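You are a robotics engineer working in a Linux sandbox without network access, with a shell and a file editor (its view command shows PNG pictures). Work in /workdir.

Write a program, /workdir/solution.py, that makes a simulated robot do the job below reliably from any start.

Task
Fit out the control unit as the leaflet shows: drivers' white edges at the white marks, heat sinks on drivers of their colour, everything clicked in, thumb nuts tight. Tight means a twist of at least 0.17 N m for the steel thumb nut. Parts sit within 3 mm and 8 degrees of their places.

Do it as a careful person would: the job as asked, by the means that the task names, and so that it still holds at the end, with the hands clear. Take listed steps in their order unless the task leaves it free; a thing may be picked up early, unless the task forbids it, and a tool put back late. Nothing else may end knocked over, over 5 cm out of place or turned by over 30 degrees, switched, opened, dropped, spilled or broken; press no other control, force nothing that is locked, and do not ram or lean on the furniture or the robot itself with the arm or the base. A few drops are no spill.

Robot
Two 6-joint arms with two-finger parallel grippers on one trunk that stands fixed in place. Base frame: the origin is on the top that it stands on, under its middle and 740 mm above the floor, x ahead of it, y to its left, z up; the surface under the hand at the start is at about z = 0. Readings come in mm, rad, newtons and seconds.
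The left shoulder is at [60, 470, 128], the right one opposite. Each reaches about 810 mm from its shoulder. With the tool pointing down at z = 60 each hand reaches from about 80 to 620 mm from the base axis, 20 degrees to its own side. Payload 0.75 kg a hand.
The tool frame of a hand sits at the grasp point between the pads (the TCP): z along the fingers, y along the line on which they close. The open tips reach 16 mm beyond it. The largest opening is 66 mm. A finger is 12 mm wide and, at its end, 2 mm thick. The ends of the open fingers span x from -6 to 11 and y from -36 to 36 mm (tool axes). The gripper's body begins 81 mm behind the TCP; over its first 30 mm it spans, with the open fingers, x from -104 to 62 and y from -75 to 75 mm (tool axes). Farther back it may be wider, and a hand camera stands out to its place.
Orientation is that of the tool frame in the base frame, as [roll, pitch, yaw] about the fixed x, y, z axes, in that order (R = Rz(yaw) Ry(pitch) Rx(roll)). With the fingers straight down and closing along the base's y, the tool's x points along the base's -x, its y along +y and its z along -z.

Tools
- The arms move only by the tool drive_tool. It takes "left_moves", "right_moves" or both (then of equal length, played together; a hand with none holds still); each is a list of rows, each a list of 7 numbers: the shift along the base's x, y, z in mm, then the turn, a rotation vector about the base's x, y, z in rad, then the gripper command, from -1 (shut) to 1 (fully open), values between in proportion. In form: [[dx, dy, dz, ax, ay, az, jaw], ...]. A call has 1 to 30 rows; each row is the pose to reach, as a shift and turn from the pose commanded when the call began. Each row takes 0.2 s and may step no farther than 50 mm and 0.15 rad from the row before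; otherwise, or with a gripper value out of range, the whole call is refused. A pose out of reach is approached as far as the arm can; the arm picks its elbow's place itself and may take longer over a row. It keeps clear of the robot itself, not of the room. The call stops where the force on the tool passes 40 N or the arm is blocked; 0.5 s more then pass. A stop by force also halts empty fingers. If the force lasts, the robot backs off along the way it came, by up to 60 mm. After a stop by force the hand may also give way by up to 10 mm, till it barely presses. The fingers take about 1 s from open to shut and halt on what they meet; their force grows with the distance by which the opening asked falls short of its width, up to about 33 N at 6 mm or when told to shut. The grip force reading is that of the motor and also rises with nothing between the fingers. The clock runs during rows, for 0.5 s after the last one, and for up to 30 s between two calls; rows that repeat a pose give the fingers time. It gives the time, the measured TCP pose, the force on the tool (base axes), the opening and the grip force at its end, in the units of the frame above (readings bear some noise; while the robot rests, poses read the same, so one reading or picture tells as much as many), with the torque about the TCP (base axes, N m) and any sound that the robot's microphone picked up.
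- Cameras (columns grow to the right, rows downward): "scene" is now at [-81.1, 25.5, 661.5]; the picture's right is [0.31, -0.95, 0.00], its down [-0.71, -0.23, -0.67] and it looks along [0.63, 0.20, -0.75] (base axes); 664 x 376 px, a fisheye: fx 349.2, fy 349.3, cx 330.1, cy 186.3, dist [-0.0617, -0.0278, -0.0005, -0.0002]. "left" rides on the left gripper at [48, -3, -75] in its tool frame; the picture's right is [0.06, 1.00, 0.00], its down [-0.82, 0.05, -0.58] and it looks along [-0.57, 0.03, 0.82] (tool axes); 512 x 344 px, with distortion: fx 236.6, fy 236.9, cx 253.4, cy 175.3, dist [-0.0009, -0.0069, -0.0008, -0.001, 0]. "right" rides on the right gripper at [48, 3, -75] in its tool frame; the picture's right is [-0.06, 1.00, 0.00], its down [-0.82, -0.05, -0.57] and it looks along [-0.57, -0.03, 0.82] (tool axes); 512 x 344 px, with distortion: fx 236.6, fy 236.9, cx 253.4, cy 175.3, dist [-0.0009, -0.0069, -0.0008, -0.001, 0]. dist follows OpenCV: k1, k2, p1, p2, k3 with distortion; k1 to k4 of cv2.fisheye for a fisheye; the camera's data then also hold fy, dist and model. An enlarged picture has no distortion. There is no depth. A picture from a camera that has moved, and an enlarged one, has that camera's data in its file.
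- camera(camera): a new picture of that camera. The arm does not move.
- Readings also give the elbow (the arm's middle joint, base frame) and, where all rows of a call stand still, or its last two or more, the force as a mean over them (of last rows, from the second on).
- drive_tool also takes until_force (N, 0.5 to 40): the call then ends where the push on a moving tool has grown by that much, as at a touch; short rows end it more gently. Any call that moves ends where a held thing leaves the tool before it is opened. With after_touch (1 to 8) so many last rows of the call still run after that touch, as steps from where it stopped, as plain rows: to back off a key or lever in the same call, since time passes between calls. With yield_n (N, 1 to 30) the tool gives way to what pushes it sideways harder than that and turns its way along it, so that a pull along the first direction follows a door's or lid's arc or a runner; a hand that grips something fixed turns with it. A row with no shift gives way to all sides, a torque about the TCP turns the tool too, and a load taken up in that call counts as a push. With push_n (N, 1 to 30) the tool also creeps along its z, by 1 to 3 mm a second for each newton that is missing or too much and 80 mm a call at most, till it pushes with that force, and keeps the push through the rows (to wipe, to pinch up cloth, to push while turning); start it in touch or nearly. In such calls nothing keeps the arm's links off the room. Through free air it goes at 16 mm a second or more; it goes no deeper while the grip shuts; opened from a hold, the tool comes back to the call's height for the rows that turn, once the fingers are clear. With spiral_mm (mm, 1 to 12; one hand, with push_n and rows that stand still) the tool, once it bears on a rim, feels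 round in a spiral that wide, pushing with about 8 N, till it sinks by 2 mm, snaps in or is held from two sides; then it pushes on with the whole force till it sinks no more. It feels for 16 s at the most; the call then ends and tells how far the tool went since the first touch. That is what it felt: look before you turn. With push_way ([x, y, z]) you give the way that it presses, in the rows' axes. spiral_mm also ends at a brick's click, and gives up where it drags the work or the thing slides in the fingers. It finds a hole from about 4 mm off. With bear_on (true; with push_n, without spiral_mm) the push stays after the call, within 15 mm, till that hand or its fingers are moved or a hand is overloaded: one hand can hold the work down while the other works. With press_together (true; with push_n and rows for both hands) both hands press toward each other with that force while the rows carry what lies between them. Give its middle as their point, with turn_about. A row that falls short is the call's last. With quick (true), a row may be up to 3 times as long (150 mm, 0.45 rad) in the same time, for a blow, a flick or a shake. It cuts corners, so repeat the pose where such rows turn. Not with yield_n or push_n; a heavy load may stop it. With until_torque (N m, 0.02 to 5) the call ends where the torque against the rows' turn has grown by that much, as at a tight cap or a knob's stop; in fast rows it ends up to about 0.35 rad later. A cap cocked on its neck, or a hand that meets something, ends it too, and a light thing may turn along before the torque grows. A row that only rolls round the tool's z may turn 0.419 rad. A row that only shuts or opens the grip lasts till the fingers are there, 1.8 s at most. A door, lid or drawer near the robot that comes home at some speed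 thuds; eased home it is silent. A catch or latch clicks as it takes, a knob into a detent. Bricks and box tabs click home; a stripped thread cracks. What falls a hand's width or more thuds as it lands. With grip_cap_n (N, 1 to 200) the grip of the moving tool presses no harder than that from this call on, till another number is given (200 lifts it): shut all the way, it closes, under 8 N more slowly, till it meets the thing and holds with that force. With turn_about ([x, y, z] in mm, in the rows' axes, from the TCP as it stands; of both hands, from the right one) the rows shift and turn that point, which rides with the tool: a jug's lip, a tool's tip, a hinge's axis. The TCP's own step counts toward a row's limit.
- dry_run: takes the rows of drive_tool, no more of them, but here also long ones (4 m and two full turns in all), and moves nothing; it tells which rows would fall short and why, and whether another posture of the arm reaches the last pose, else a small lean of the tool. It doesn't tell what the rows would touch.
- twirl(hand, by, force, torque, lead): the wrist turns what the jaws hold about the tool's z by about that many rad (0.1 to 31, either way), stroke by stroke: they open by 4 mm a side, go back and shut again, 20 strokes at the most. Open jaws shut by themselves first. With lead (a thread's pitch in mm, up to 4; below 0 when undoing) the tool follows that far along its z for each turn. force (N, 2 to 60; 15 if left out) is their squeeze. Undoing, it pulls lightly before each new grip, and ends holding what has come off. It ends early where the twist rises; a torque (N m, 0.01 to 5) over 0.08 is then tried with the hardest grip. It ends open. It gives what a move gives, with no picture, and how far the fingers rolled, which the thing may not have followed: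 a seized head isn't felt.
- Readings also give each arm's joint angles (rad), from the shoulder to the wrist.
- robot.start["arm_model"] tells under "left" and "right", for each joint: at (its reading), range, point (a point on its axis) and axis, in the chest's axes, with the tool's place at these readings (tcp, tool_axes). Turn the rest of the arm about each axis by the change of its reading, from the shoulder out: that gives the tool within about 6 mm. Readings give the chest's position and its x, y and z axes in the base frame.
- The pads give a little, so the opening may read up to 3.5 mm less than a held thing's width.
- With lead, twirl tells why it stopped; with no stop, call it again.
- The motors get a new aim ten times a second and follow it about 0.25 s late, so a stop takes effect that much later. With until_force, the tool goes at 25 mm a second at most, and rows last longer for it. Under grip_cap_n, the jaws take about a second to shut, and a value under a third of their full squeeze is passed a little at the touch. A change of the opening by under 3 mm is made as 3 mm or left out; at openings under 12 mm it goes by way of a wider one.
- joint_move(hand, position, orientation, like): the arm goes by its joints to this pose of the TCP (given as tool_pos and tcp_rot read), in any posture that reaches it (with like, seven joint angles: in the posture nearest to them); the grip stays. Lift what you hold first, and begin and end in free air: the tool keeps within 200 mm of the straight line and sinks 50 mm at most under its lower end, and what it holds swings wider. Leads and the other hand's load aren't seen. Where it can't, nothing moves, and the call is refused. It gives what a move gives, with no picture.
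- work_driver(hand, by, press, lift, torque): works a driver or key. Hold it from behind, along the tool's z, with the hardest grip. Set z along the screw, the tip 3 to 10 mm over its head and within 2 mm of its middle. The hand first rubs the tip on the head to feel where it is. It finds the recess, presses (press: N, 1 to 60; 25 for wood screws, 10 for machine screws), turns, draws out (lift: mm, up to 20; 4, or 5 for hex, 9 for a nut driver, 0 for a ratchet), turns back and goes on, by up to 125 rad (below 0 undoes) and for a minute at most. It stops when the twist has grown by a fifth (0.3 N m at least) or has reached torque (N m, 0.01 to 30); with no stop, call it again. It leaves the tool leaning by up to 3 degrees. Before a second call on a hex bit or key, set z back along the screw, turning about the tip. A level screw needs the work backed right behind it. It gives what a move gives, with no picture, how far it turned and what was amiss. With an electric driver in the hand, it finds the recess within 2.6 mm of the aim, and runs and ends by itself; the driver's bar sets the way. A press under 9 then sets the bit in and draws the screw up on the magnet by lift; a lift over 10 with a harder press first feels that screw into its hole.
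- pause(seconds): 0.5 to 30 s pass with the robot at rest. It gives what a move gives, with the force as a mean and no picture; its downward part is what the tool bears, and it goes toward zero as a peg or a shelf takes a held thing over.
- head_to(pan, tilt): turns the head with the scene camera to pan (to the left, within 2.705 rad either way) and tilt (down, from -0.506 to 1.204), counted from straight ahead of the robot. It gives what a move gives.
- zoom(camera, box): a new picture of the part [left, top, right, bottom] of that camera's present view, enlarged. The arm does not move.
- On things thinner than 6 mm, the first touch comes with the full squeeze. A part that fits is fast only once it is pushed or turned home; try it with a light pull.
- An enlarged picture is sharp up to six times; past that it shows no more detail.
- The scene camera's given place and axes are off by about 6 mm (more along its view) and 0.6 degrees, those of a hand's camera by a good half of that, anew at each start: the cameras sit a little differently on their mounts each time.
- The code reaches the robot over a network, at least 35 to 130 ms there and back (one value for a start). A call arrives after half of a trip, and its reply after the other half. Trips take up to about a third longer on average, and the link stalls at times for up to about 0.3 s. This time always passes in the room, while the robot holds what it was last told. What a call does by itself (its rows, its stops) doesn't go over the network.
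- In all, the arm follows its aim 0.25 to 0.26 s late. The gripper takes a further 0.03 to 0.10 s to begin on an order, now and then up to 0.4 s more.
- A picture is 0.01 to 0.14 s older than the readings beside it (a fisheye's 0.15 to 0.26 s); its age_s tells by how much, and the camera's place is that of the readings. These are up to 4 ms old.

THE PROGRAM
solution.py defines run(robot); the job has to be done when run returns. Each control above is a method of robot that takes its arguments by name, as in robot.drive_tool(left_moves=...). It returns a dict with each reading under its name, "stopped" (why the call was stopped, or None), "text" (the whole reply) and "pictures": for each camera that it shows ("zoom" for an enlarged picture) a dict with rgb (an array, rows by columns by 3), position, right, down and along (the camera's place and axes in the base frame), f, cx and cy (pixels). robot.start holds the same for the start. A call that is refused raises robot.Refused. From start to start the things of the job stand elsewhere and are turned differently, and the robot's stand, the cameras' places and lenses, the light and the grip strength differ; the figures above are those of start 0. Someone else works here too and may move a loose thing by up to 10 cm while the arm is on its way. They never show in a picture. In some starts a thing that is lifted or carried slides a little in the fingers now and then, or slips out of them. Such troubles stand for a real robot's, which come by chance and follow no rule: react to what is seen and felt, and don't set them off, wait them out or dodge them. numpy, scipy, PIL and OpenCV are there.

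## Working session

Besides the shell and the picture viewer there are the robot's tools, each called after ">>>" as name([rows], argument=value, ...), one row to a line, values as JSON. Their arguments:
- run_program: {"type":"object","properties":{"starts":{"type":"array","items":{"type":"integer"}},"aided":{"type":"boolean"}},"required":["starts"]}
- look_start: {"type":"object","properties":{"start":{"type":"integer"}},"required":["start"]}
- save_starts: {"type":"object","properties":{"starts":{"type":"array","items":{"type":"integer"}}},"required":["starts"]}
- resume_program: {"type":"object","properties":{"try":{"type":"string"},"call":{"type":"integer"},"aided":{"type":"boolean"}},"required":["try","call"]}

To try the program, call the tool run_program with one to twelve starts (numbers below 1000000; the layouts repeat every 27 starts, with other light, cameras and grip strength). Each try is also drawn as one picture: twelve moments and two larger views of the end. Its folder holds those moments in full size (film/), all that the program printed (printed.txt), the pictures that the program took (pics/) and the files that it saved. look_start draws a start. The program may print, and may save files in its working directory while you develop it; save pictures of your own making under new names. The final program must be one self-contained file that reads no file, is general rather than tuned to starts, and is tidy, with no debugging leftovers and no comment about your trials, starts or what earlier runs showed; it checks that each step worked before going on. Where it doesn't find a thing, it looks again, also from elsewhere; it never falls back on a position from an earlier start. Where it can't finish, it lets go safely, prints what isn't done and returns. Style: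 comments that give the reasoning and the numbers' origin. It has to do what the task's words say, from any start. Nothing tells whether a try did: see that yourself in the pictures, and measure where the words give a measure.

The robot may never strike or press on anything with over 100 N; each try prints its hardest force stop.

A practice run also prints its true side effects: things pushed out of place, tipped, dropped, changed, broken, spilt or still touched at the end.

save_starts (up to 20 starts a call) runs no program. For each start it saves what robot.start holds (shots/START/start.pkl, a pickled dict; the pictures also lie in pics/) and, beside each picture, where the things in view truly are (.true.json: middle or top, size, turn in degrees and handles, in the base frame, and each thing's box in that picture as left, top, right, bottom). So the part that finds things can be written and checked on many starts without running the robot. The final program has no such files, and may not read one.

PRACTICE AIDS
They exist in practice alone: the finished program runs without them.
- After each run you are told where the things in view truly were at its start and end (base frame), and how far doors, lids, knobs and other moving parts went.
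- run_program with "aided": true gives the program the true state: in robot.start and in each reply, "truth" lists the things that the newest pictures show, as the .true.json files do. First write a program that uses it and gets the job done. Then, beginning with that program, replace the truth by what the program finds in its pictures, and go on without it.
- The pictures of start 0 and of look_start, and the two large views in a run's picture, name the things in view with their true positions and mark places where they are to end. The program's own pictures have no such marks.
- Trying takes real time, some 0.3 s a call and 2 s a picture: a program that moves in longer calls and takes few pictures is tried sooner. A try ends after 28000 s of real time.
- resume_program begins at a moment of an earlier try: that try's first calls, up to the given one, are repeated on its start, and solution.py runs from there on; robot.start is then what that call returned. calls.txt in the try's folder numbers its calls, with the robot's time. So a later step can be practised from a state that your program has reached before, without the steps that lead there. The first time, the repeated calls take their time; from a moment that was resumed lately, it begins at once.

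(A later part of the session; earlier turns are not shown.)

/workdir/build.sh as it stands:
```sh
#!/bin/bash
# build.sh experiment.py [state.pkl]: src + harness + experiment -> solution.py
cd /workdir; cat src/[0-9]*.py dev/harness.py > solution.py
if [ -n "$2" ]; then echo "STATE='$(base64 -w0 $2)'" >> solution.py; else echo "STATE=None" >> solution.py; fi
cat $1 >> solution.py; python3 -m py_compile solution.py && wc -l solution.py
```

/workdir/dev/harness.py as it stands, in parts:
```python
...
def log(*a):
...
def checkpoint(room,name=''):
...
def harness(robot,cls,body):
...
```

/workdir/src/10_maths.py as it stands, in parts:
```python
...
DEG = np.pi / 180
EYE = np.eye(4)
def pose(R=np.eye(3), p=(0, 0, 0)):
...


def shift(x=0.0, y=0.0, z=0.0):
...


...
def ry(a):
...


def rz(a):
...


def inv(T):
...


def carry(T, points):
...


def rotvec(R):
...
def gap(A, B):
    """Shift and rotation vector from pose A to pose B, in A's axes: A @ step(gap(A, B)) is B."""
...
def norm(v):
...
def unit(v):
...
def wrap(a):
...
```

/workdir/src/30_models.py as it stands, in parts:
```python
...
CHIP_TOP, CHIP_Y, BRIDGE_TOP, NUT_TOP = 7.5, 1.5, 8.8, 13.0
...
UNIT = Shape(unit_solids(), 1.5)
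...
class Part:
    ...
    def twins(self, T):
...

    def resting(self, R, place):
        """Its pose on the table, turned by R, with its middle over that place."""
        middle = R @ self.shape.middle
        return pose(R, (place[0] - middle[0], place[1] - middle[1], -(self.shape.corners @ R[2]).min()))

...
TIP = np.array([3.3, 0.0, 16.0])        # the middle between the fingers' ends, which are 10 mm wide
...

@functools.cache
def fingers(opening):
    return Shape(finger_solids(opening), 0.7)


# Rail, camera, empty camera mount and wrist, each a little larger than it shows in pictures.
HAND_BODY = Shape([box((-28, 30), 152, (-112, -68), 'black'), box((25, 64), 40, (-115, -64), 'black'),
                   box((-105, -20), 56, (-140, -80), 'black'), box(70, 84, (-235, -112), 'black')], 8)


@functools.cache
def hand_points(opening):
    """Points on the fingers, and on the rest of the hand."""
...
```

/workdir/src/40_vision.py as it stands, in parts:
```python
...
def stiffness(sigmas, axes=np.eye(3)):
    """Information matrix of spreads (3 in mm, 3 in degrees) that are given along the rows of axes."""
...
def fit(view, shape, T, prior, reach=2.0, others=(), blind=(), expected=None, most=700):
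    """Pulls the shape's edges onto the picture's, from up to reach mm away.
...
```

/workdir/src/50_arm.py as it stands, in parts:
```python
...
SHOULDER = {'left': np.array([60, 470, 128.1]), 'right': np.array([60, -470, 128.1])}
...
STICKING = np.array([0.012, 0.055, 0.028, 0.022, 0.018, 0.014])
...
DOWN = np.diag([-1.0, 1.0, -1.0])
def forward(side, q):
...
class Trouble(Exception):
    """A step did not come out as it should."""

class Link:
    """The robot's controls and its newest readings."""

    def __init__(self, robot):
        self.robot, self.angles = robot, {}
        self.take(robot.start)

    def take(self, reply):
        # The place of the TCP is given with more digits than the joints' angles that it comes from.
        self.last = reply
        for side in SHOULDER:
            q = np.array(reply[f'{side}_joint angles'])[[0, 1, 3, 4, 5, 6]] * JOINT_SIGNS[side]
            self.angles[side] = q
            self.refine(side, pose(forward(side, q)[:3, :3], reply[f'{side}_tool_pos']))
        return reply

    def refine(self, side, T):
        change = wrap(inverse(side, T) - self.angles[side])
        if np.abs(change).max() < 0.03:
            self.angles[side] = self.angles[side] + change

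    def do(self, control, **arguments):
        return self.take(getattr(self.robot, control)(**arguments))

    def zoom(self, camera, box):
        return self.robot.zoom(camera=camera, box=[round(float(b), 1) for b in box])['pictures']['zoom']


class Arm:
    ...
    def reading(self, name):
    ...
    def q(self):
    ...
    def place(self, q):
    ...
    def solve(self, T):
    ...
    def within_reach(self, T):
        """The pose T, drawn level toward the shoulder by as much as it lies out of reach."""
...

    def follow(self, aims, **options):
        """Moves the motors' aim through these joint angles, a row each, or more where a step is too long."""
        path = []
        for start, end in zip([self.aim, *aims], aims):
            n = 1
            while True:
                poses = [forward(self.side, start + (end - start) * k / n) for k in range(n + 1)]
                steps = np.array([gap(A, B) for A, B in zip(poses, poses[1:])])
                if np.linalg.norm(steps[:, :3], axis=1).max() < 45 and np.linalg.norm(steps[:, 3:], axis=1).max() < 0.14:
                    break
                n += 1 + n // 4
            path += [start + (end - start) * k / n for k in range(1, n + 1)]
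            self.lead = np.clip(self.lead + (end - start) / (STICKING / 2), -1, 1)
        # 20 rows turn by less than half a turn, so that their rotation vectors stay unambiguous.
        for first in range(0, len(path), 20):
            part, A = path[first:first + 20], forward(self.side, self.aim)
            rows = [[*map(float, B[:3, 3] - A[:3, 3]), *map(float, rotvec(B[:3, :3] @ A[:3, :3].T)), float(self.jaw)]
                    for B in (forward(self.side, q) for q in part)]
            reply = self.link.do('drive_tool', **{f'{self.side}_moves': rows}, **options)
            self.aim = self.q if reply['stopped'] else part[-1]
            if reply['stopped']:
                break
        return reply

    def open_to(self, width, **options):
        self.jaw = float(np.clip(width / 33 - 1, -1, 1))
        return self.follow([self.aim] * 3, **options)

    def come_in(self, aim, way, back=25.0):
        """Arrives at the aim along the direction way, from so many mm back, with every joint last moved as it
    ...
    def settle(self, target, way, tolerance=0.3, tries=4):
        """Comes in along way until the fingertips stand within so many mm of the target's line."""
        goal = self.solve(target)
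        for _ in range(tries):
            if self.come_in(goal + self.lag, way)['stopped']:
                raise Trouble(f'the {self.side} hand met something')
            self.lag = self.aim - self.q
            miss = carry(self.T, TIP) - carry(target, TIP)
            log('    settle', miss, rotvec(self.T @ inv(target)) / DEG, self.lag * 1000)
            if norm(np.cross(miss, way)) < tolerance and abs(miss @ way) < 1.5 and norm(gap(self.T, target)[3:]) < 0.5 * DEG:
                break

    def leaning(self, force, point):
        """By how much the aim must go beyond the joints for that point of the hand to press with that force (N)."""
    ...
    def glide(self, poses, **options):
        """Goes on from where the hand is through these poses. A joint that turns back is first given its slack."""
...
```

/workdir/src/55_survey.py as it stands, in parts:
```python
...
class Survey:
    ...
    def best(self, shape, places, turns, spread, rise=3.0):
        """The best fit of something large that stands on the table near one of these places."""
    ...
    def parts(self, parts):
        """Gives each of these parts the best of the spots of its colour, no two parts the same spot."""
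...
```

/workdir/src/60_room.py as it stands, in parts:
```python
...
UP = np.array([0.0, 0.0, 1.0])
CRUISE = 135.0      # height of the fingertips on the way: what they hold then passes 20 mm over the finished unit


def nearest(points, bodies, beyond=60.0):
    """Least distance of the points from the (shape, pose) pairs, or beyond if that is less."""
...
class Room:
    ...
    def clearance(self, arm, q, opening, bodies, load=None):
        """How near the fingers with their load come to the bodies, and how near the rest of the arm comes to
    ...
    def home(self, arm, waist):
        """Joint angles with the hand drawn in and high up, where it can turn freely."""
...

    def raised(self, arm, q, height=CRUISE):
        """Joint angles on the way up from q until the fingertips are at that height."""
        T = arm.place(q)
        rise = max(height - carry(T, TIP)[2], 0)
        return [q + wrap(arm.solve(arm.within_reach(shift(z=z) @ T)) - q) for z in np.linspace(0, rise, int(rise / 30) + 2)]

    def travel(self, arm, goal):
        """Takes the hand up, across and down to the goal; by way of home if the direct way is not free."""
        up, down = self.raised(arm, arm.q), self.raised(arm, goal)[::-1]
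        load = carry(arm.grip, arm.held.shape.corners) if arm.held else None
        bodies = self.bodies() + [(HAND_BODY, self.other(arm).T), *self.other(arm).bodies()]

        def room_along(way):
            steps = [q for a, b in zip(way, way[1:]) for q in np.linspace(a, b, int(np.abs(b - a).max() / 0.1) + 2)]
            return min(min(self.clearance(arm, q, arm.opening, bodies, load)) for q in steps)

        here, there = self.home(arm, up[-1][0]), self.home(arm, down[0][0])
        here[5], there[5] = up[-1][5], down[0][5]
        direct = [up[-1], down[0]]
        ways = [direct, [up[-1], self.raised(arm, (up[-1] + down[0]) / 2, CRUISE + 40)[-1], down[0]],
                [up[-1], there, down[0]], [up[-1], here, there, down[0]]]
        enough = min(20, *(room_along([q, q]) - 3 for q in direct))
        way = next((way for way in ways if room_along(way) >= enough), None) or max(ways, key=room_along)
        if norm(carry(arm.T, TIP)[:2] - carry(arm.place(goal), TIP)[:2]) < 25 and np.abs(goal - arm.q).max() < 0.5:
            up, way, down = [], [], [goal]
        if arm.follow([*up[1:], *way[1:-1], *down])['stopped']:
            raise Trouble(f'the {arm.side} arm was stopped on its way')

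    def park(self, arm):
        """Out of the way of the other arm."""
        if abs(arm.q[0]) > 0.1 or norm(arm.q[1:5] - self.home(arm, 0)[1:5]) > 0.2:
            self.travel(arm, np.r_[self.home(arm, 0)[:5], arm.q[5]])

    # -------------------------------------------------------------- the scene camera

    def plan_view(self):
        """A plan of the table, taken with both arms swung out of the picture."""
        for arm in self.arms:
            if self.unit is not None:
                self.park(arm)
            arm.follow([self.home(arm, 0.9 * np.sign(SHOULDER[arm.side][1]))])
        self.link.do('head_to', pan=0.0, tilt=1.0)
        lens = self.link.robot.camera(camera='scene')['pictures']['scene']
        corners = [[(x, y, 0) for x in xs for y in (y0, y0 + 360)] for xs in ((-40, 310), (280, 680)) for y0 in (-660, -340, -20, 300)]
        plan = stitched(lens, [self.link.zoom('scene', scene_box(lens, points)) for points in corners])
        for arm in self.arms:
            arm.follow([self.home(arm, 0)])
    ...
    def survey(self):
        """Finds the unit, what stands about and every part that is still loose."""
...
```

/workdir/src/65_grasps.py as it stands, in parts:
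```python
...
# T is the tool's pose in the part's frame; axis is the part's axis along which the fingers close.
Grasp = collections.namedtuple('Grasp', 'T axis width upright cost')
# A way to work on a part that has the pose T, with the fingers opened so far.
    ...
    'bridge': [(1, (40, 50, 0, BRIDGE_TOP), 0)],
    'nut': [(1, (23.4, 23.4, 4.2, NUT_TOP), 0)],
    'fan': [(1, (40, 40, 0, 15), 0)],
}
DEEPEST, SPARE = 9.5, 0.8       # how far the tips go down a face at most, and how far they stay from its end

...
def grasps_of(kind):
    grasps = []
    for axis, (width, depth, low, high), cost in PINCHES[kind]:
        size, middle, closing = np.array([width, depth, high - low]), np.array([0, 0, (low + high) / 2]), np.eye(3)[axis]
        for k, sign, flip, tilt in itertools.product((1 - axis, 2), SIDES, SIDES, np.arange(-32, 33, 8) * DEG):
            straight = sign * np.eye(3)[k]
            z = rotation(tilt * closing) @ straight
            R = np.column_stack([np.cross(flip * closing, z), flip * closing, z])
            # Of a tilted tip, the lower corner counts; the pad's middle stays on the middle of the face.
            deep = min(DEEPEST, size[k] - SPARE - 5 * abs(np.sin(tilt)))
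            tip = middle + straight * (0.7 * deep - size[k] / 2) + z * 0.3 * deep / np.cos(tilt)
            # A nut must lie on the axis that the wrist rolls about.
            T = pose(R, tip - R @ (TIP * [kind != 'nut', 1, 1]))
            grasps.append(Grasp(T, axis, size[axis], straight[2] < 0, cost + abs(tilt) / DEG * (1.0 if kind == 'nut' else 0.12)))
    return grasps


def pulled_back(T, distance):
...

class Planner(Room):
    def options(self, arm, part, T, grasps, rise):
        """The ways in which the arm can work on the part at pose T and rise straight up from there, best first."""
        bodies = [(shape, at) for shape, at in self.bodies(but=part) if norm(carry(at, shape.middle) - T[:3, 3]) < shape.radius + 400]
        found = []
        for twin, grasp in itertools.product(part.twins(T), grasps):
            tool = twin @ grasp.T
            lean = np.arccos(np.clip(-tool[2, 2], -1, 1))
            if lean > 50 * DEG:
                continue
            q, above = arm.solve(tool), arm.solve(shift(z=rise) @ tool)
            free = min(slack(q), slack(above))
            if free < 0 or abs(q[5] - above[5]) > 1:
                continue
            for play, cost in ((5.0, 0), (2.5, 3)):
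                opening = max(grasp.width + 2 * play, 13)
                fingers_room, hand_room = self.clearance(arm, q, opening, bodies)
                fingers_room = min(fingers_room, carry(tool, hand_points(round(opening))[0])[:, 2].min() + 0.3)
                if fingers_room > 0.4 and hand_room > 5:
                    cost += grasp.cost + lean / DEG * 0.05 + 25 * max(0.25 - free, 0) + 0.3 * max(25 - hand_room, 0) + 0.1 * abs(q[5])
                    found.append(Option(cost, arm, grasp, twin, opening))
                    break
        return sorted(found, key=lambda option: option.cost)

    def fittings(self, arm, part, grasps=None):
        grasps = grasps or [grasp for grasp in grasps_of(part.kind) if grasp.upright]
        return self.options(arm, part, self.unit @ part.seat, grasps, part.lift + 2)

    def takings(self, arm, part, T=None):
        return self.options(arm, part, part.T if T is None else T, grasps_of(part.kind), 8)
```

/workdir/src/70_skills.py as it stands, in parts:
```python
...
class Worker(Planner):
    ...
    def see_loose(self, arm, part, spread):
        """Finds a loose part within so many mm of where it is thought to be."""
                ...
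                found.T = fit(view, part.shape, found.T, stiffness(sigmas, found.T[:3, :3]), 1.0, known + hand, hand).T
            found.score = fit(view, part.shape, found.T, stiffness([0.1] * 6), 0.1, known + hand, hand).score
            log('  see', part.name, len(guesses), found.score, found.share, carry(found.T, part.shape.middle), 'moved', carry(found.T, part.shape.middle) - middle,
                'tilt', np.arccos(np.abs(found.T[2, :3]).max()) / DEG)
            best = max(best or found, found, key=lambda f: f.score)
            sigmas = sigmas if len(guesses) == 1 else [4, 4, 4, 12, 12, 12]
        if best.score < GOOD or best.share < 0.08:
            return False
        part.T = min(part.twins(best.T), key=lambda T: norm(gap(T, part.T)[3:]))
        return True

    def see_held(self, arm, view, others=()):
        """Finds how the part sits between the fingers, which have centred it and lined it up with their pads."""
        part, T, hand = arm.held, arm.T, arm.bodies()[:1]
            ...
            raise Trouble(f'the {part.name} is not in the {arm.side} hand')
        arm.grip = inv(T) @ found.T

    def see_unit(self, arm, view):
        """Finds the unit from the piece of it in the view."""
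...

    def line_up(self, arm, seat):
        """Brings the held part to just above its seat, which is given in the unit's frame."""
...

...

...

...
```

```bash
cd /workdir && python3 - <<'E'
s=open('src/30_models.py').read()
s=s.replace('''    def resting(self''','''    def turned_like(self, T, like):
        """The same thing as at T, described by the pose that is nearest to like."""
        M = T[:3, :3].T @ like[:3, :3]
        angle, period = np.arctan2(M[1, 0] - M[0, 1], M[0, 0] + M[1, 1]), 2 * np.pi / self.turns
        return T @ pose(rz(angle if self.kind == 'nut' else period * round(angle / period)))

    def resting(self''')
open('src/30_models.py','w').write(s)

s=open('src/50_arm.py').read()
a=s.index("    def follow(self"); b=s.index("    def open_to")
s=s[:a]+'''    def rows(self, start, aims):
        A = forward(self.side, start)
        return {f'{self.side}_moves': [[*map(float, B[:3, 3] - A[:3, 3]), *map(float, rotvec(B[:3, :3] @ A[:3, :3].T)), self.jaw]
                                       for B in (forward(self.side, q) for q in aims)]}

    def follow(self, aims, **options):
        """Moves the motors' aim through these joint angles, a row each, or more where a step is too long."""
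        path = []
        for start, end in zip([self.aim, *aims], aims):
            n = 1
            while True:
                poses = [forward(self.side, start + (end - start) * k / n) for k in range(n + 1)]
                steps = np.array([gap(A, B) for A, B in zip(poses, poses[1:])])
                if np.linalg.norm(steps[:, :3], axis=1).max() < 45 and np.linalg.norm(steps[:, 3:], axis=1).max() < 0.14:
                    break
                n += 1 + n // 4
            path += [start + (end - start) * k / n for k in range(1, n + 1)]
            self.lead = np.clip(self.lead + (end - start) / (STICKING / 2), -1, 1)
        # 20 rows turn by less than half a turn, so that their rotation vectors stay unambiguous.
        for first in range(0, len(path), 20):
            reply = self.link.do('drive_tool', **self.rows(self.aim, path[first:first + 20]), **options)
            self.aim = path[first:first + 20][-1]
            if reply['stopped']:
                # After a stop the robot aims at where the hand is.
                self.aim, self.lead = self.q, np.zeros(6)
                if 'left the tool' in reply['stopped']:
                    self.held = None
                raise Stopped(reply['stopped'])
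        return reply

'''+s[b:]
s=s.replace('''class Link:''','''class Stopped(Trouble):
    """The robot ended a move early."""


class Link:''')
s=s.replace('''            if self.come_in(goal + self.lag, way)['stopped']:
                raise Trouble(f'the {self.side} hand met something')
''','''            self.come_in(goal + self.lag, way)
''')
s=s.replace("        return self.follow([self.aim] * 3, **options)","        return self.follow([self.aim] * 2, **options)")
open('src/50_arm.py','w').write(s)

s=open('src/60_room.py').read()
s=s.replace("CRUISE = 135.0      # height of the fingertips on the way: what they hold then passes 20 mm over the finished unit\n","")
a=s.index("    def raised("); b=s.index("    def park(")
s=s[:a]+'''    def travel(self, arm, goal):
        """Takes the hand to the goal, as high as it has to go over what lies between; by way of home if need be."""
        other = self.other(arm)
        bodies = self.bodies() + [(HAND_BODY, other.T), *other.bodies()]
        load = None if arm.held is None else carry(arm.grip, arm.held.shape.edge_at[::12])
        opening, start = max(arm.opening, 33 * (arm.jaw + 1)), arm.q

        def raised(q, rise):
            return q + wrap(arm.solve(arm.within_reach(shift(z=rise) @ arm.place(q))) - q) if rise else q

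        def room_at(q):
            points = carry(arm.place(q), TIP[None] if load is None else np.vstack([TIP, load]))
            return min(*self.clearance(arm, q, opening, bodies, load), points[:, 2].min() - 5)

        def over(stations):
            """The way through the stations, raised where it is tight, and the least room along it."""
            line = [start]
            for a, b in zip(stations, stations[1:]):
                steps = max(np.abs(b - a).max() / 0.12, norm(arm.place(a)[:3, 3] - arm.place(b)[:3, 3]) / 25)
                line += list(np.linspace(a, b, int(steps) + 2)[1:])
            rises = [next((rise for rise in range(0, 160, 15) if room_at(raised(q, rise)) > 18), 0) for q in line]
            # The hand trails its aim by more than a row, so it goes up two rows early and comes down two late.
            rises = [max(rises[max(k - 2, 0):k + 3]) for k in range(len(line))]
            middle = [raised(q, rise) for q, rise in zip(line, rises)]
            up = [raised(start, rise) for rise in range(15, rises[0], 15)]
            down = [raised(goal, rise) for rise in range(0, rises[-1], 15)][::-1]
            return [*up, *middle[:1] * 2, *middle[1:], *middle[-1:], *down], min(map(room_at, middle + up[1:] + down[:-2]))

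        here, there = (np.r_[self.home(arm, q[0])[:5], q[5]] for q in (start, goal))
        enough, tried = min(15, room_at(start) - 2, room_at(goal) - 2), []
        for stations in ([start, goal], [start, there, goal], [start, here, goal], [start, here, there, goal]):
            tried.append(over(stations))
            if tried[-1][1] > max(enough, 5):
                break
        way, room = max(tried, key=lambda entry: entry[1])
        log('  travel', arm.side, len(tried), len(way), room)
        if room < min(enough, 3):
            raise Trouble(f'the {arm.side} hand has no free way')
        arm.follow(way)

'''+s[b:]
open('src/60_room.py','w').write(s)

s=open('src/65_grasps.py').read()
s=s.replace("'nut': [(1, (23.4, 23.4, 4.2, NUT_TOP), 0)]","'nut': [(axis, (23.4, 23.4, 4.2, NUT_TOP), 0) for axis in (0, 1)]").replace("'fan': [(1, (40, 40, 0, 15), 0)]","'fan': [(axis, (40, 40, 0, 15), 0) for axis in (0, 1)]")
s=s.replace("def options(self, arm, part, T, grasps, rise):","def options(self, arm, part, twins, grasps, rise):").replace("work on the part at pose T and","work on the part at one of its twin poses and").replace("- T[:3, 3]) < shape.radius","- twins[0][:3, 3]) < shape.radius").replace("itertools.product(part.twins(T), grasps)","itertools.product(twins, grasps)")
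a=s.index("    def fittings")
s=s[:a]+'''    def fittings(self, arm, part, grasps=None):
        grasps = grasps or [grasp for grasp in grasps_of(part.kind) if grasp.upright and grasp.cost < 20]
        return self.options(arm, part, part.twins(self.unit @ part.seat), grasps, part.lift + 2)

    def takings(self, arm, part, T):
        return self.options(arm, part, part.twins(T)[:3] if part.kind == 'nut' else [T], grasps_of(part.kind), 8)

    def meeting(self, part, giver, given, taker, taken):
        """A pose in the air at which one hand can take the part from the other, given the two grasps."""
        a, b = given.T[:3, 2], taken.T[:3, 2]
        apart = unit(a - b)
        down = unit(a + b) if norm(a + b) > 0.1 else given.T[:3, 0]
        own, across = np.column_stack([apart, down, np.cross(apart, down)]), unit(SHOULDER[taker.side] - SHOULDER[giver.side])
        found, bodies = [], self.bodies(but=part)
        for x, y, z, yaw, swing in itertools.product((170, 230, 290), (-90, 0, 90), (90, 150, 210), (-0.5, 0, 0.5), np.arange(-1.2, 1.3, 0.4)):
            R = rz(yaw) @ ry(swing) @ np.column_stack([across, -UP, np.cross(across, -UP)]) @ own.T
            T = pose(R, (x, y, z))
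            postures = giver.solve(T @ given.T), taker.solve(T @ taken.T), taker.solve(pulled_back(T @ taken.T, 60))
            free = min(map(slack, postures))
            if free > 0.08:
                found.append((z / 60 + abs(swing) + abs(yaw) + 15 * max(0.35 - free, 0), T, postures))
        for cost, T, postures in sorted(found, key=lambda entry: entry[0])[:60]:
            if all(min(self.clearance(arm, q, 40, bodies)) > 25 for arm, q in zip((giver, taker, taker), postures)):
                return T
        return None

    def route(self, part, T, fittings):
        """The best way from pose T to the seat: (taking, meeting or None, fitting), or None if there is none."""
        takings = [option for arm in self.arms for option in self.takings(arm, part, T)]
        pairs = sorted(itertools.product(takings, fittings), key=lambda pair: pair[0].cost + pair[1].cost)
        for taking, fitting in pairs:
            if taking.arm is fitting.arm and taking.grasp is fitting.grasp:
                return taking, None, fitting
        if T[2, 2] > 0.8:
            return None
        crossed = [(taking, fitting, hands_apart(part.kind, grasps_of(part.kind).index(taking.grasp), grasps_of(part.kind).index(fitting.grasp)))
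                   for taking, fitting in pairs if taking.arm is not fitting.arm and taking.grasp.axis != fitting.grasp.axis]
        crossed.sort(key=lambda entry: entry[0].cost + entry[1].cost + 0.3 * max(HANDS_APART + 15 - entry[2], 0))
        for taking, fitting, _ in [entry for entry in crossed if entry[2] > HANDS_APART][:8]:
            meeting = self.meeting(part, taking.arm, taking.grasp, fitting.arm, fitting.grasp)
            if meeting is not None:
                return taking, meeting, fitting
        return None

    def free_poses(self, part, T):
        """Poses on free spots between the arms in which the part lies on the side that is lowest at T."""
        bodies = self.bodies(but=part)
        upper = np.abs(T[2, :3]).argmax()
        axis = T[:3, upper] * np.sign(T[2, upper])
        level = Rotation.align_vectors([UP], [axis])[0].as_matrix() @ T[:3, :3]
        found = []
        for x, y, yaw in itertools.product(range(120, 440, 30), range(-180, 181, 30), np.arange(8) * np.pi / 4):
            rest = part.resting(rz(yaw) @ level, (x, y))
            room = nearest(carry(rest, part.shape.edge_at[::25]), bodies, 45)
            if room > 12:
                found.append((np.hypot(x - 200, 2 * y) / 10 - room + norm(gap(T, rest)[3:]), rest))
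        return [rest for _, rest in sorted(found, key=lambda entry: entry[0])]

    def detour(self, part, fittings):
        """A way to take the part and to lay it down where a route begins: (taking, laying), or None."""
        takings = sorted((option for arm in self.arms for option in self.takings(arm, part, part.T)), key=lambda option: option.cost)
        for rest in self.free_poses(part, part.T)[:120:3] if takings else ():
            for taking in takings[:12]:
                twin = rest @ inv(part.T) @ taking.T
                laying = self.options(taking.arm, part, [twin], [taking.grasp], 8)
                if laying:
                    if self.route(part, rest, fittings):
                        return taking, laying[0]
                    break
        return None
'''
s=s.replace('''class Planner''','''@functools.cache
def hands_apart(kind, first, second):
    """The room between two hands that hold a part by these of its grasps; 0 if their fingers would touch."""
    a, b = grasps_of(kind)[first], grasps_of(kind)[second]
    if nearest(carry(b.T, hand_points(round(b.width + 6))[0]), [(fingers(round(a.width)), a.T)], 5) < 0:
        return 0.0
    return min(nearest(carry(p.T, np.vstack(hand_points(round(p.width + 10)))), [(HAND_BODY, q.T)]) for p, q in ((a, b), (b, a)))


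class Planner''')
s=s.replace("DEEPEST, SPARE","HANDS_APART = 20.0\nDEEPEST, SPARE",1)
s=s.replace("'T axis width upright cost'","'number T axis width upright cost'").replace("Grasp(T, axis,","Grasp(len(grasps), T, axis,")
s=s.replace("grasps_of(part.kind).index(taking.grasp), grasps_of(part.kind).index(fitting.grasp)","taking.grasp.number, fitting.grasp.number")
open('src/65_grasps.py','w').write(s)

s=open('src/70_skills.py').read()
s=s.replace("part.T = min(part.twins(best.T), key=lambda T: norm(gap(T, part.T)[3:]))","part.T = part.turned_like(best.T, part.T)")
s=s.replace("        arm.grip = inv(T) @ found.T\n","        arm.grip = part.turned_like(inv(T) @ found.T, arm.grip)\n")
s=s.replace("    def line_up(",'''    def let_go(self, arm, opening, way):
        """Opens the fingers and draws them off along way."""
        arm.open_to(opening)
        arm.held, start = None, arm.T
        arm.glide([shift(*way * d) @ start for d in (2, 5, 9, 15, 25, 40)])

    def lay_down(self, option):
        arm, part = option.arm, option.arm.held

        def target(height):
            return shift(z=height) @ option.T @ inv(arm.grip)

        self.travel(arm, arm.solve(arm.within_reach(target(30))))
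        self.see_held(arm, arm.look(carry(arm.T @ arm.grip, part.shape.corners), 5))
        arm.settle(target(8), -UP, 2.0, 2)
        start = arm.T
        lowest = min(carry(start @ arm.grip, part.shape.corners)[:, 2].min(), carry(start, hand_points(round(arm.opening))[0])[:, 2].min())
        arm.glide([shift(z=-d) @ start for d in (lowest / 2, lowest, lowest)])
        part.T = option.T
        self.let_go(arm, option.opening, UP)

    def hand_over(self, giver, meeting, option):
        """The other hand takes the part from the giver at the meeting pose, by the option's grasp."""
        part, taker, grasp = giver.held, option.arm, option.grasp
        error = EYE     # the two arms' calibrations differ by a little

        def look(spread):
            nonlocal error
            expected = error @ giver.T @ giver.grip
            view, own = taker.look(carry(expected, part.shape.middle), part.shape.radius + spread + 8), taker.bodies()
            theirs, held = giver.bodies()
            found = fit(view, theirs[0], error @ theirs[1], stiffness([spread] * 3 + [0.5] * 3), spread, [(part.shape, expected), *own], own)
            log('  giver', found.score, found.count, gap(error @ theirs[1], found.T) / [1, 1, 1, DEG, DEG, DEG])
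            if found.score > 0.35:
                error = found.T @ inv(theirs[1])
            hands = [(theirs[0], error @ theirs[1]), *own]
            found = fit(view, part.shape, error @ held[1], stiffness([1, 1, 1, 1.5, 1.5, 1.5]), 2, hands, hands)
            log('  given', found.score, found.count, gap(error @ held[1], found.T) / [1, 1, 1, DEG, DEG, DEG])
            if found.score < 0.3:
                raise Trouble(f'the {taker.side} hand does not see the {part.name}')
            return found.T

        self.travel(giver, giver.solve(meeting @ inv(giver.grip)))
        giver.follow([giver.aim] * 3)
        self.see_held(giver, giver.look(carry(giver.T @ giver.grip, part.shape.corners), 5))
        taker.open_to(max(grasp.width + 12, 15))
        T = giver.T @ giver.grip
        self.travel(taker, taker.solve(pulled_back(T @ grasp.T, 55)))
        taker.follow([taker.aim] * 2)
        self.close_on(taker, part, look(6), grasp, lambda: look(2))
        self.let_go(giver, giver.grasp.width + 12, -giver.T[:3, 2])
        taker.glide([pulled_back(taker.T, d) for d in (5, 15, 30)])
        self.see_held(taker, taker.look(carry(taker.T @ taker.grip, part.shape.corners), 5))

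    def line_up(''')
a=s.index("    def take(self"); b=s.index("    def let_go(")
s=s[:a]+'''    def close_on(self, arm, part, T, grasp, look):
        """Brings the open fingers round the part at T and shuts them. look() gives its pose from close by."""
        # The tips stop 3 mm short of the part's nearest corner for the last look.
        short = TIP[2] - carry(inv(grasp.T), part.shape.corners)[:, 2].min() + 3
        for _ in range(3):
            arm.settle(pulled_back(T @ grasp.T, short), (T @ grasp.T)[:3, 2], 0.6, 3)
            T = look()
            miss = gap(arm.T @ shift(*TIP), pulled_back(T @ grasp.T, short) @ shift(*TIP))
            if norm(miss[:2]) < 1.0 and norm(miss[3:]) < 2.5 * DEG:
                break
        start, opening = arm.T, arm.opening
        depth = (carry(T @ grasp.T, TIP) - carry(start, TIP)) @ start[:3, 2]
        arm.glide([pulled_back(start, -d) for d in [*np.linspace(0, depth, int(depth / 4) + 2)[1:], depth]])
        log('  at part', gap(T @ grasp.T, arm.T) / [1, 1, 1, DEG, DEG, DEG], arm.reading('force'))
        arm.open_to(0)
        log('  shut', arm.opening, arm.reading('gripper_force'), gap(T @ grasp.T, arm.T) / [1, 1, 1, DEG, DEG, DEG])
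        if not max(grasp.width - 4.5, 1) < arm.opening < grasp.width + 2:
            shut = arm.opening
            self.let_go(arm, opening, -start[:3, 2])
            raise Trouble(f'the fingers shut to {shut} mm on the {part.name}')
        arm.held, arm.grasp, arm.grip, part.T = part, grasp, inv(arm.T) @ T, None

    def take(self, option, part):
        arm, grasp = option.arm, option.grasp

        def look(spread=4):
            if not self.see_loose(arm, part, spread):
                raise Trouble(f'the {part.name} is not where it was')
            return part.T

        part.T = option.T
        self.park(self.other(arm))
        arm.open_to(min(option.opening + 20, 66))
        self.travel(arm, arm.solve(arm.within_reach(pulled_back(part.T @ grasp.T, 45))))
        arm.follow([arm.aim] * 2)
        look(25)
        arm.open_to(option.opening)
        self.close_on(arm, part, part.T, grasp, look)
        start = arm.T
        arm.glide([shift(z=z) @ start for z in (2, 5, 9, 15, 25)])
        self.see_held(arm, arm.look(carry(arm.T @ arm.grip, part.shape.corners), 5))

'''+s[b:]
open('src/70_skills.py','w').write(s)
E
cat > src/90_job.py <<'E'

# ------------------------------------------------------------------ the job

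class Job(Worker):
    def advance(self, part):
        """Takes the part to its seat, or to a place from which that can be done."""
        if part.T is None:
            raise Trouble(f'the {part.name} is not in view')
        fittings = [option for arm in self.arms for option in self.fittings(arm, part)]
        route = self.route(part, part.T, fittings)
        if route is None:
            detour = self.detour(part, fittings)
            if detour is None:
                raise Trouble(f'there is no way to bring the {part.name} to its place')
            log('DETOUR', part.name, detour[0].arm.side, detour[1].T[:2, 3])
            self.take(detour[0], part)
            self.lay_down(detour[1])
            return
        taking, meeting, fitting = route
        log('ROUTE', part.name, taking.arm.side, taking.grasp.axis, taking.grasp.cost, taking.cost, None if meeting is None else meeting[:3, 3], fitting.arm.side, fitting.grasp.cost, fitting.cost)
        seat = inv(self.unit) @ fitting.T
        self.take(taking, part)
        if meeting is not None:
            self.hand_over(taking.arm, meeting, fitting)
        self.line_up(fitting.arm, seat)
        self.push_home(fitting, seat)

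    def install(self, part):
        for _ in range(5):
            try:
                self.advance(part)
            except Trouble as trouble:
                log('TROUBLE', trouble)
                if any(arm.held for arm in self.arms):
                    raise
                self.survey()
            if part.fitted:
                return
        raise Trouble(f'the {part.name} is not fitted')
E
cat > dev/x_drv.py <<'E'
SC=[1,1,1,DEG,DEG,DEG]
def push_home(room,f,seat):
        arm=f.arm; part=arm.held
        room.link.do('pause',seconds=.5); checkpoint(room,'lined up')
        def show(s): log(s,gap(room.unit@seat,arm.T@arm.grip)/SC,arm.reading('force'),arm.opening)
        start=arm.T; h=(inv(room.unit@seat)@arm.T@arm.grip)[2,3]
        for d in (3,5,7,h):
            arm.glide([shift(z=-d)@start]); show(f'down {d}')
        base=arm.aim; P=carry(arm.T@arm.grip,(0,0,0))
        for F in (5,10,15,20,25,30):
            r=arm.follow([base+arm.leaning(-UP*F,P)]*2); show(f'F {F}')
        arm.follow([base]*2); show('eased')
        arm.open_to(f.opening); show('open'); arm.held=None; part.fitted=True
        start=arm.T
        for z in (3,8,16,30):
            arm.glide([shift(z=z)@start]); show(f'up {z}')
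        view=arm.look(carry(room.unit@seat,(0,0,5)),30); room.see_unit(arm,view)
        r=fit(view,part.shape,room.unit@seat,stiffness([2,2,3,5,5,5]),2,[(UNIT,room.unit)]+arm.bodies(),arm.bodies()); log('result',r.score,gap(room.unit@seat,r.T)/SC)
        room.link.do('pause',seconds=.5); checkpoint(room,'done')
Job.push_home=push_home
def body(room):
    a=room.arms[0]
    r=room.link.robot.dry_run(**a.rows(a.aim,[a.aim+(a.solve(pose(DOWN,(170,440,20)))-a.aim)*k for k in(.3,.6,.9,1)])); print({k:v for k,v in r.items()})
    for k in (1,8): room.install(room.parts[k])
def run(robot): harness(robot,Job,body)
E
./build.sh dev/x_drv.py runs/013_start0/state_73.pkl
```

```text
1704 solution.py
```

>>> resume_program(try="013_start0", call=73)

```text
start 0: the program ran to its end; ended at 240 s after 66 calls; force stops 1, the hardest at 40 N; side effects: cu base is still touched; cu driver1 is still touched; picture: runs/015_start0/film.png
truly, at the start (base frame, mm): control unit middle [387.0, 133.0, 47.0], turned -180.0 degrees; fan bridge middle [524.0, 370.0, 7.0], turned 135.0 degrees; red motor driver middle [123.0, 327.0, 7.0], turned -14.0 degrees; green motor driver middle [332.0, 444.0, 7.0], turned -4.0 degrees; blue motor driver middle [253.0, 218.0, 7.0], turned -4.0 degrees; purple motor driver middle [197.0, 268.0, 12.0], turned -91.0 degrees; green heat sink middle [329.0, 250.0, 7.0], turned -21.0 degrees; blue heat sink middle [406.0, 548.0, 7.0], turned 127.0 degrees; purple heat sink middle [400.0, 316.0, 7.0], turned 18.0 degrees; red blade fuse middle [366.0, 3.0, 3.0], turned 27.0 degrees; blue blade fuse middle [228.0, 109.0, 3.0], turned -115.0 degrees; yellow blade fuse middle [193.0, -185.0, 3.0], turned 131.0 degrees; relay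 middle [432.0, -81.0, 7.0], turned 127.0 degrees; green terminal block middle [301.0, 10.0, 6.0], turned -36.0 degrees; orange terminal block middle [204.0, 37.0, 6.0], turned -145.0 degrees; steel thumb nut middle [484.0, -8.0, 7.0], turned 156.0 degrees
truly, at the end (base frame, mm): control unit middle [387.0, 133.0, 47.0], turned -180.0 degrees; fan bridge middle [524.0, 370.0, 7.0], turned 135.0 degrees; red motor driver middle [123.0, 327.0, 7.0], turned -14.0 degrees; green motor driver middle [405.0, 111.0, 52.0], turned -180.0 degrees; blue motor driver middle [253.0, 218.0, 7.0], turned -4.0 degrees; purple motor driver middle [197.0, 268.0, 12.0], turned -91.0 degrees; red heat sink middle [286.0, 350.0, 7.0], turned -97.0 degrees; green heat sink middle [329.0, 250.0, 7.0], turned -21.0 degrees; purple heat sink middle [400.0, 316.0, 7.0], turned 18.0 degrees; relay middle [432.0, -81.0, 7.0], turned 127.0 degrees; green terminal block middle [301.0, 10.0, 6.0], turned -36.0 degrees; orange terminal block middle [204.0, 37.0, 6.0], turned -145.0 degrees; steel thumb nut middle [484.0, -8.0, 7.0], turned 156.0 degrees; steel thumb nut middle [414.0, -222.0, 7.0], turned -9.0 degrees; square fan middle [254.0, -354.0, 8.0], turned -35.0 degrees; driver rack middle [196.0, 244.0, 6.0], turned -91.0 degrees
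8   17.86  -8.4  -11.3 ]
[127]     settle [-0.1   2.28 -1.02] [ 0.22 -0.03 -0.17] [ -3.78   8.59  -8.77  14.7   -4.06 -14.95]
[128]     settle [-0.46 -2.06  1.58] [-0.28 -0.19 -0.17] [ -0.69  10.22  -6.09  15.52  -2.63 -14.91]
[129]   unit 0.78 368 [-0.22  0.03  0.02  0.02  0.01  0.02] z -0.11
[129]   held green driver 0.57 423 [ 0.07  0.03 -0.1   0.18 -0.28  0.01] opening 16.8
[129]   miss [ 0.29  2.18  1.86  0.15  0.34 -0.07]
[130] CHECKPOINT lined up
[131] down 3 [ 0.19  1.95  7.17 -0.1   0.27 -0.15] [0.7, -1.5, 3.2] 16.8
[132] down 5 [ 0.58  1.79  6.17 -0.01  0.36 -0.04] [5.4, -5.3, 14.0] 16.8
[133] down 7 [ 0.57  1.5   5.91  0.33  0.66 -0.07] [4.0, -4.9, 16.2] 16.8
[134] down 9.773238811959096 [ 0.45  1.44  5.89  0.14  0.79 -0.12] [-1.7, 0.7, 15.8] 16.8
[135] TEXT ['heard: snap']
[135] F 5 [ 0.27 -0.79 -0.67 -0.17  0.35 -0.01] [-2.3, 2.1, 13.5] 16.8
[136] F 10 [ 0.18 -0.79 -0.67 -0.17  0.35  0.1 ] [-1.9, 4.9, 18.1] 16.8
[137] F 15 [ 0.2  -0.97 -0.67 -0.09  0.27  0.13] [3.6, -0.7, 24.4] 16.8
[138] F 20 [ 0.25 -1.01 -0.66  0.09  0.06  0.31] [3.3, -1.5, 30.3] 16.8
[139] STOPPED drive_tool stopped in row 2 (left hand): the force on the tool passed its limit at 40 N (the readings are from after the stop); the commanded pose is now the measured one
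[139] TROUBLE stopped in row 2 (left hand): the force on the tool passed its limit at 40 N (the readings are from after the stop); the commanded pose is now the measured one
Traceback (most recent call last):
  File "solution.py", line 1676, in harness
    body(room)
    ~~~~^^^^^^
  File "solution.py", line 1703, in body
    for k in (1,8): room.install(room.parts[k])
                    ~~~~~~~~~~~~^^^^^^^^^^^^^^^
  File "solution.py", line 1610, in install
    self.advance(part)
    ~~~~~~~~~~~~^^^^^^
  File "solution.py", line 1605, in advance
    self.push_home(fitting, seat)
    ~~~~~~~~~~~~~~^^^^^^^^^^^^^^^
  File "solution.py", line 1690, in push_home
    r=arm.follow([base+arm.leaning(-UP*F,P)]*2); show(f'F {F}')
  File "solution.py", line 1642, in follow
    r=_follow(self,aims,**o); MOVES.append((CALLS[0],self.side,self.aim.copy(),self.q.copy(),self.lead.copy(),self.reading('force'),self.offsets)); return r
  File "solution.py", line 853, in follow
    raise Stopped(reply['stopped'])
<run_path>.Stopped: stopped in row 2 (left hand): the force on the tool passed its limit at 40 N (the readings are from after the stop); the commanded pose is now the measured one

[139] END real 87.55 cpu 12.63 sim 239.6
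```

```bash
cd /workdir && ls && wc -l src/*.py dev/*.py && cat build.sh && cat dev/harness.py
```

```text
__pycache__
build.sh
dev
m.png
m2.png
pics
runs
shots
show_truth.py
solution.py
src
start0
    87 src/10_maths.py
   117 src/20_solids.py
   193 src/30_models.py
   164 src/40_vision.py
   107 src/45_search.py
   233 src/50_arm.py
   136 src/55_survey.py
   205 src/60_room.py
   149 src/65_grasps.py
   188 src/70_skills.py
    39 src/90_job.py
    16 dev/an1.py
    40 dev/base0.py
    23 dev/cal1.py
    35 dev/cal2.py
    21 dev/cal3.py
    30 dev/cal4.py
    11 dev/cal5.py
    31 dev/cal6.py
   124 dev/common.py
    34 dev/geo_brg.py
    23 dev/geo_finger.py
    42 dev/geo_finger2.py
    40 dev/geo_finger3.py
    16 dev/geo_finger4.py
    15 dev/geo_hand.py
    21 dev/geo_leaf.py
    26 dev/geo_nut.py
    62 dev/geo_parts.py
    28 dev/geo_unit.py
    15 dev/geo_unit2.py
    27 dev/geo_unit3.py
    60 dev/harness.py
    61 dev/kin0.py
    11 dev/mont.py
    20 dev/ortho.py
    19 dev/plot.py
    20 dev/reach.py
    17 dev/stats.py
    24 dev/t1.py
    28 dev/t2.py
    14 dev/t3.py
    17 dev/t4.py
    13 dev/t5.py
    25 dev/x_drv.py
     3 dev/x_setup.py
    20 dev/x_survey.py
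  2650 total
#!/bin/bash
# build.sh experiment.py [state.pkl]: src + harness + experiment -> solution.py
cd /workdir; cat src/[0-9]*.py dev/harness.py > solution.py
if [ -n "$2" ]; then echo "STATE='$(base64 -w0 $2)'" >> solution.py; else echo "STATE=None" >> solution.py; fi
cat $1 >> solution.py; python3 -m py_compile solution.py && wc -l solution.py

# ======== dev harness
import pickle, base64, time, traceback, zlib
np.set_printoptions(precision=2,suppress=True,linewidth=200)
CALLS=[0]; MOVES=[]; VIEWS=[]; ROOM=[None]
def log(*a):
    print(f'[{CALLS[0]}]',*[np.round(x,2) if isinstance(x,(float,np.floating)) else x for x in a],flush=True)
class Counting:
    def __init__(s,r): s._r=r; s.start=r.start; s.Refused=r.Refused
    def __getattr__(s,n):
        f=getattr(s._r,n)
        def g(**k):
            CALLS[0]+=1; r=f(**k)
            if r.get('stopped'): log('STOPPED',n,r['stopped'])
            t=r.get('text','')
            for w in ('click','thud','crack','short','sound','heard'):
                if w in t: log('TEXT',[l for l in t.split('\n') if w in l]); break
            if r.get('truth'): TRUTH.update({t['name']:t for t in r['truth']})
            return r
        return g
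TRUTH={}
_follow=Arm.follow
def follow(self,aims,**o):
    r=_follow(self,aims,**o); MOVES.append((CALLS[0],self.side,self.aim.copy(),self.q.copy(),self.lead.copy(),self.reading('force'),self.offsets)); return r
Arm.follow=follow
_look=Arm.look
def look(self,*a,**k):
    v=_look(self,*a,**k); v.call=CALLS[0]
    VIEWS.append(dict(call=CALLS[0],side=self.side,T=v.T,tool=self.T,opening=self.opening,tint=self.tint,held=self.held and ROOM[0].parts.index(self.held),grip=self.grip,unit=ROOM[0].unit,f=v.f,c=v.centre)); return v
Arm.look=look
SH={'fuse':FUSE_RACK,'driver':DRIVER_RACK}
def state(room):
    d={k:v for k,v in room.__dict__.items() if k not in('link','arms','parts','racks','fixed')}
    d['racks']={k:room.racks[v] for k,v in SH.items() if v in room.racks}
    d['parts']=[{k:v for k,v in p.__dict__.items() if k!='shape'} for p in room.parts]
    d['arms']=[dict({k:v for k,v in a.__dict__.items() if k not in('link','lens','held','grasp')},held=a.held and room.parts.index(a.held),
                    grasp=getattr(a,'grasp',None) and tuple(a.grasp),lens={k:v for k,v in a.lens.items() if k!='rgb'}) for a in room.arms]
    d['call']=CALLS[0]; return d
def checkpoint(room,name=''):
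    pickle.dump(state(room),open(f'state_{CALLS[0]}.pkl','wb')); log('CHECKPOINT',name)
def restore(cls,robot,d):
    room=cls.__new__(cls); room.link=Link(robot); room.parts=parts_in_order(); CALLS[0]=d['call']
    room.fixed=[(ARM_BASE, shift(*place[:2])) for place in SHOULDER.values()] + [(HEAD_POST, EYE)]
    room.__dict__.update({k:v for k,v in d.items() if k not in('arms','parts','racks','call')}); room.racks={SH[k]:v for k,v in d['racks'].items()}
    for p,e in zip(room.parts,d['parts']): p.__dict__.update({k:v for k,v in e.items() if k not in('seat',)})
    room.arms=[]
    for e in d['arms']:
        a=Arm.__new__(Arm); a.__dict__.update(e); a.link=room.link; a.lens=dict(e['lens'],rgb=np.zeros((344,512,3),'u1')); a.held=None if e['held'] is None else room.parts[e['held']]
        if e.get('grasp'): a.grasp=Grasp(*e['grasp'])
        room.arms.append(a)
    return room
def harness(robot,cls,body):
    robot=Counting(robot); t0=time.time()
    try:
        if STATE: room=ROOM[0]=restore(cls,robot,pickle.loads(base64.b64decode(STATE)))
        else:
            room=ROOM[0]=cls(robot); room.set_up(); room.link.do('pause',seconds=.5); checkpoint(room,'set up')
        body(room)
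    except Exception: print(traceback.format_exc())
    pickle.dump(dict(moves=MOVES,views=VIEWS),open('dev.pkl','wb')); log('END real',time.time()-t0,'cpu',time.process_time(),'sim',room.link.last['t'])
```

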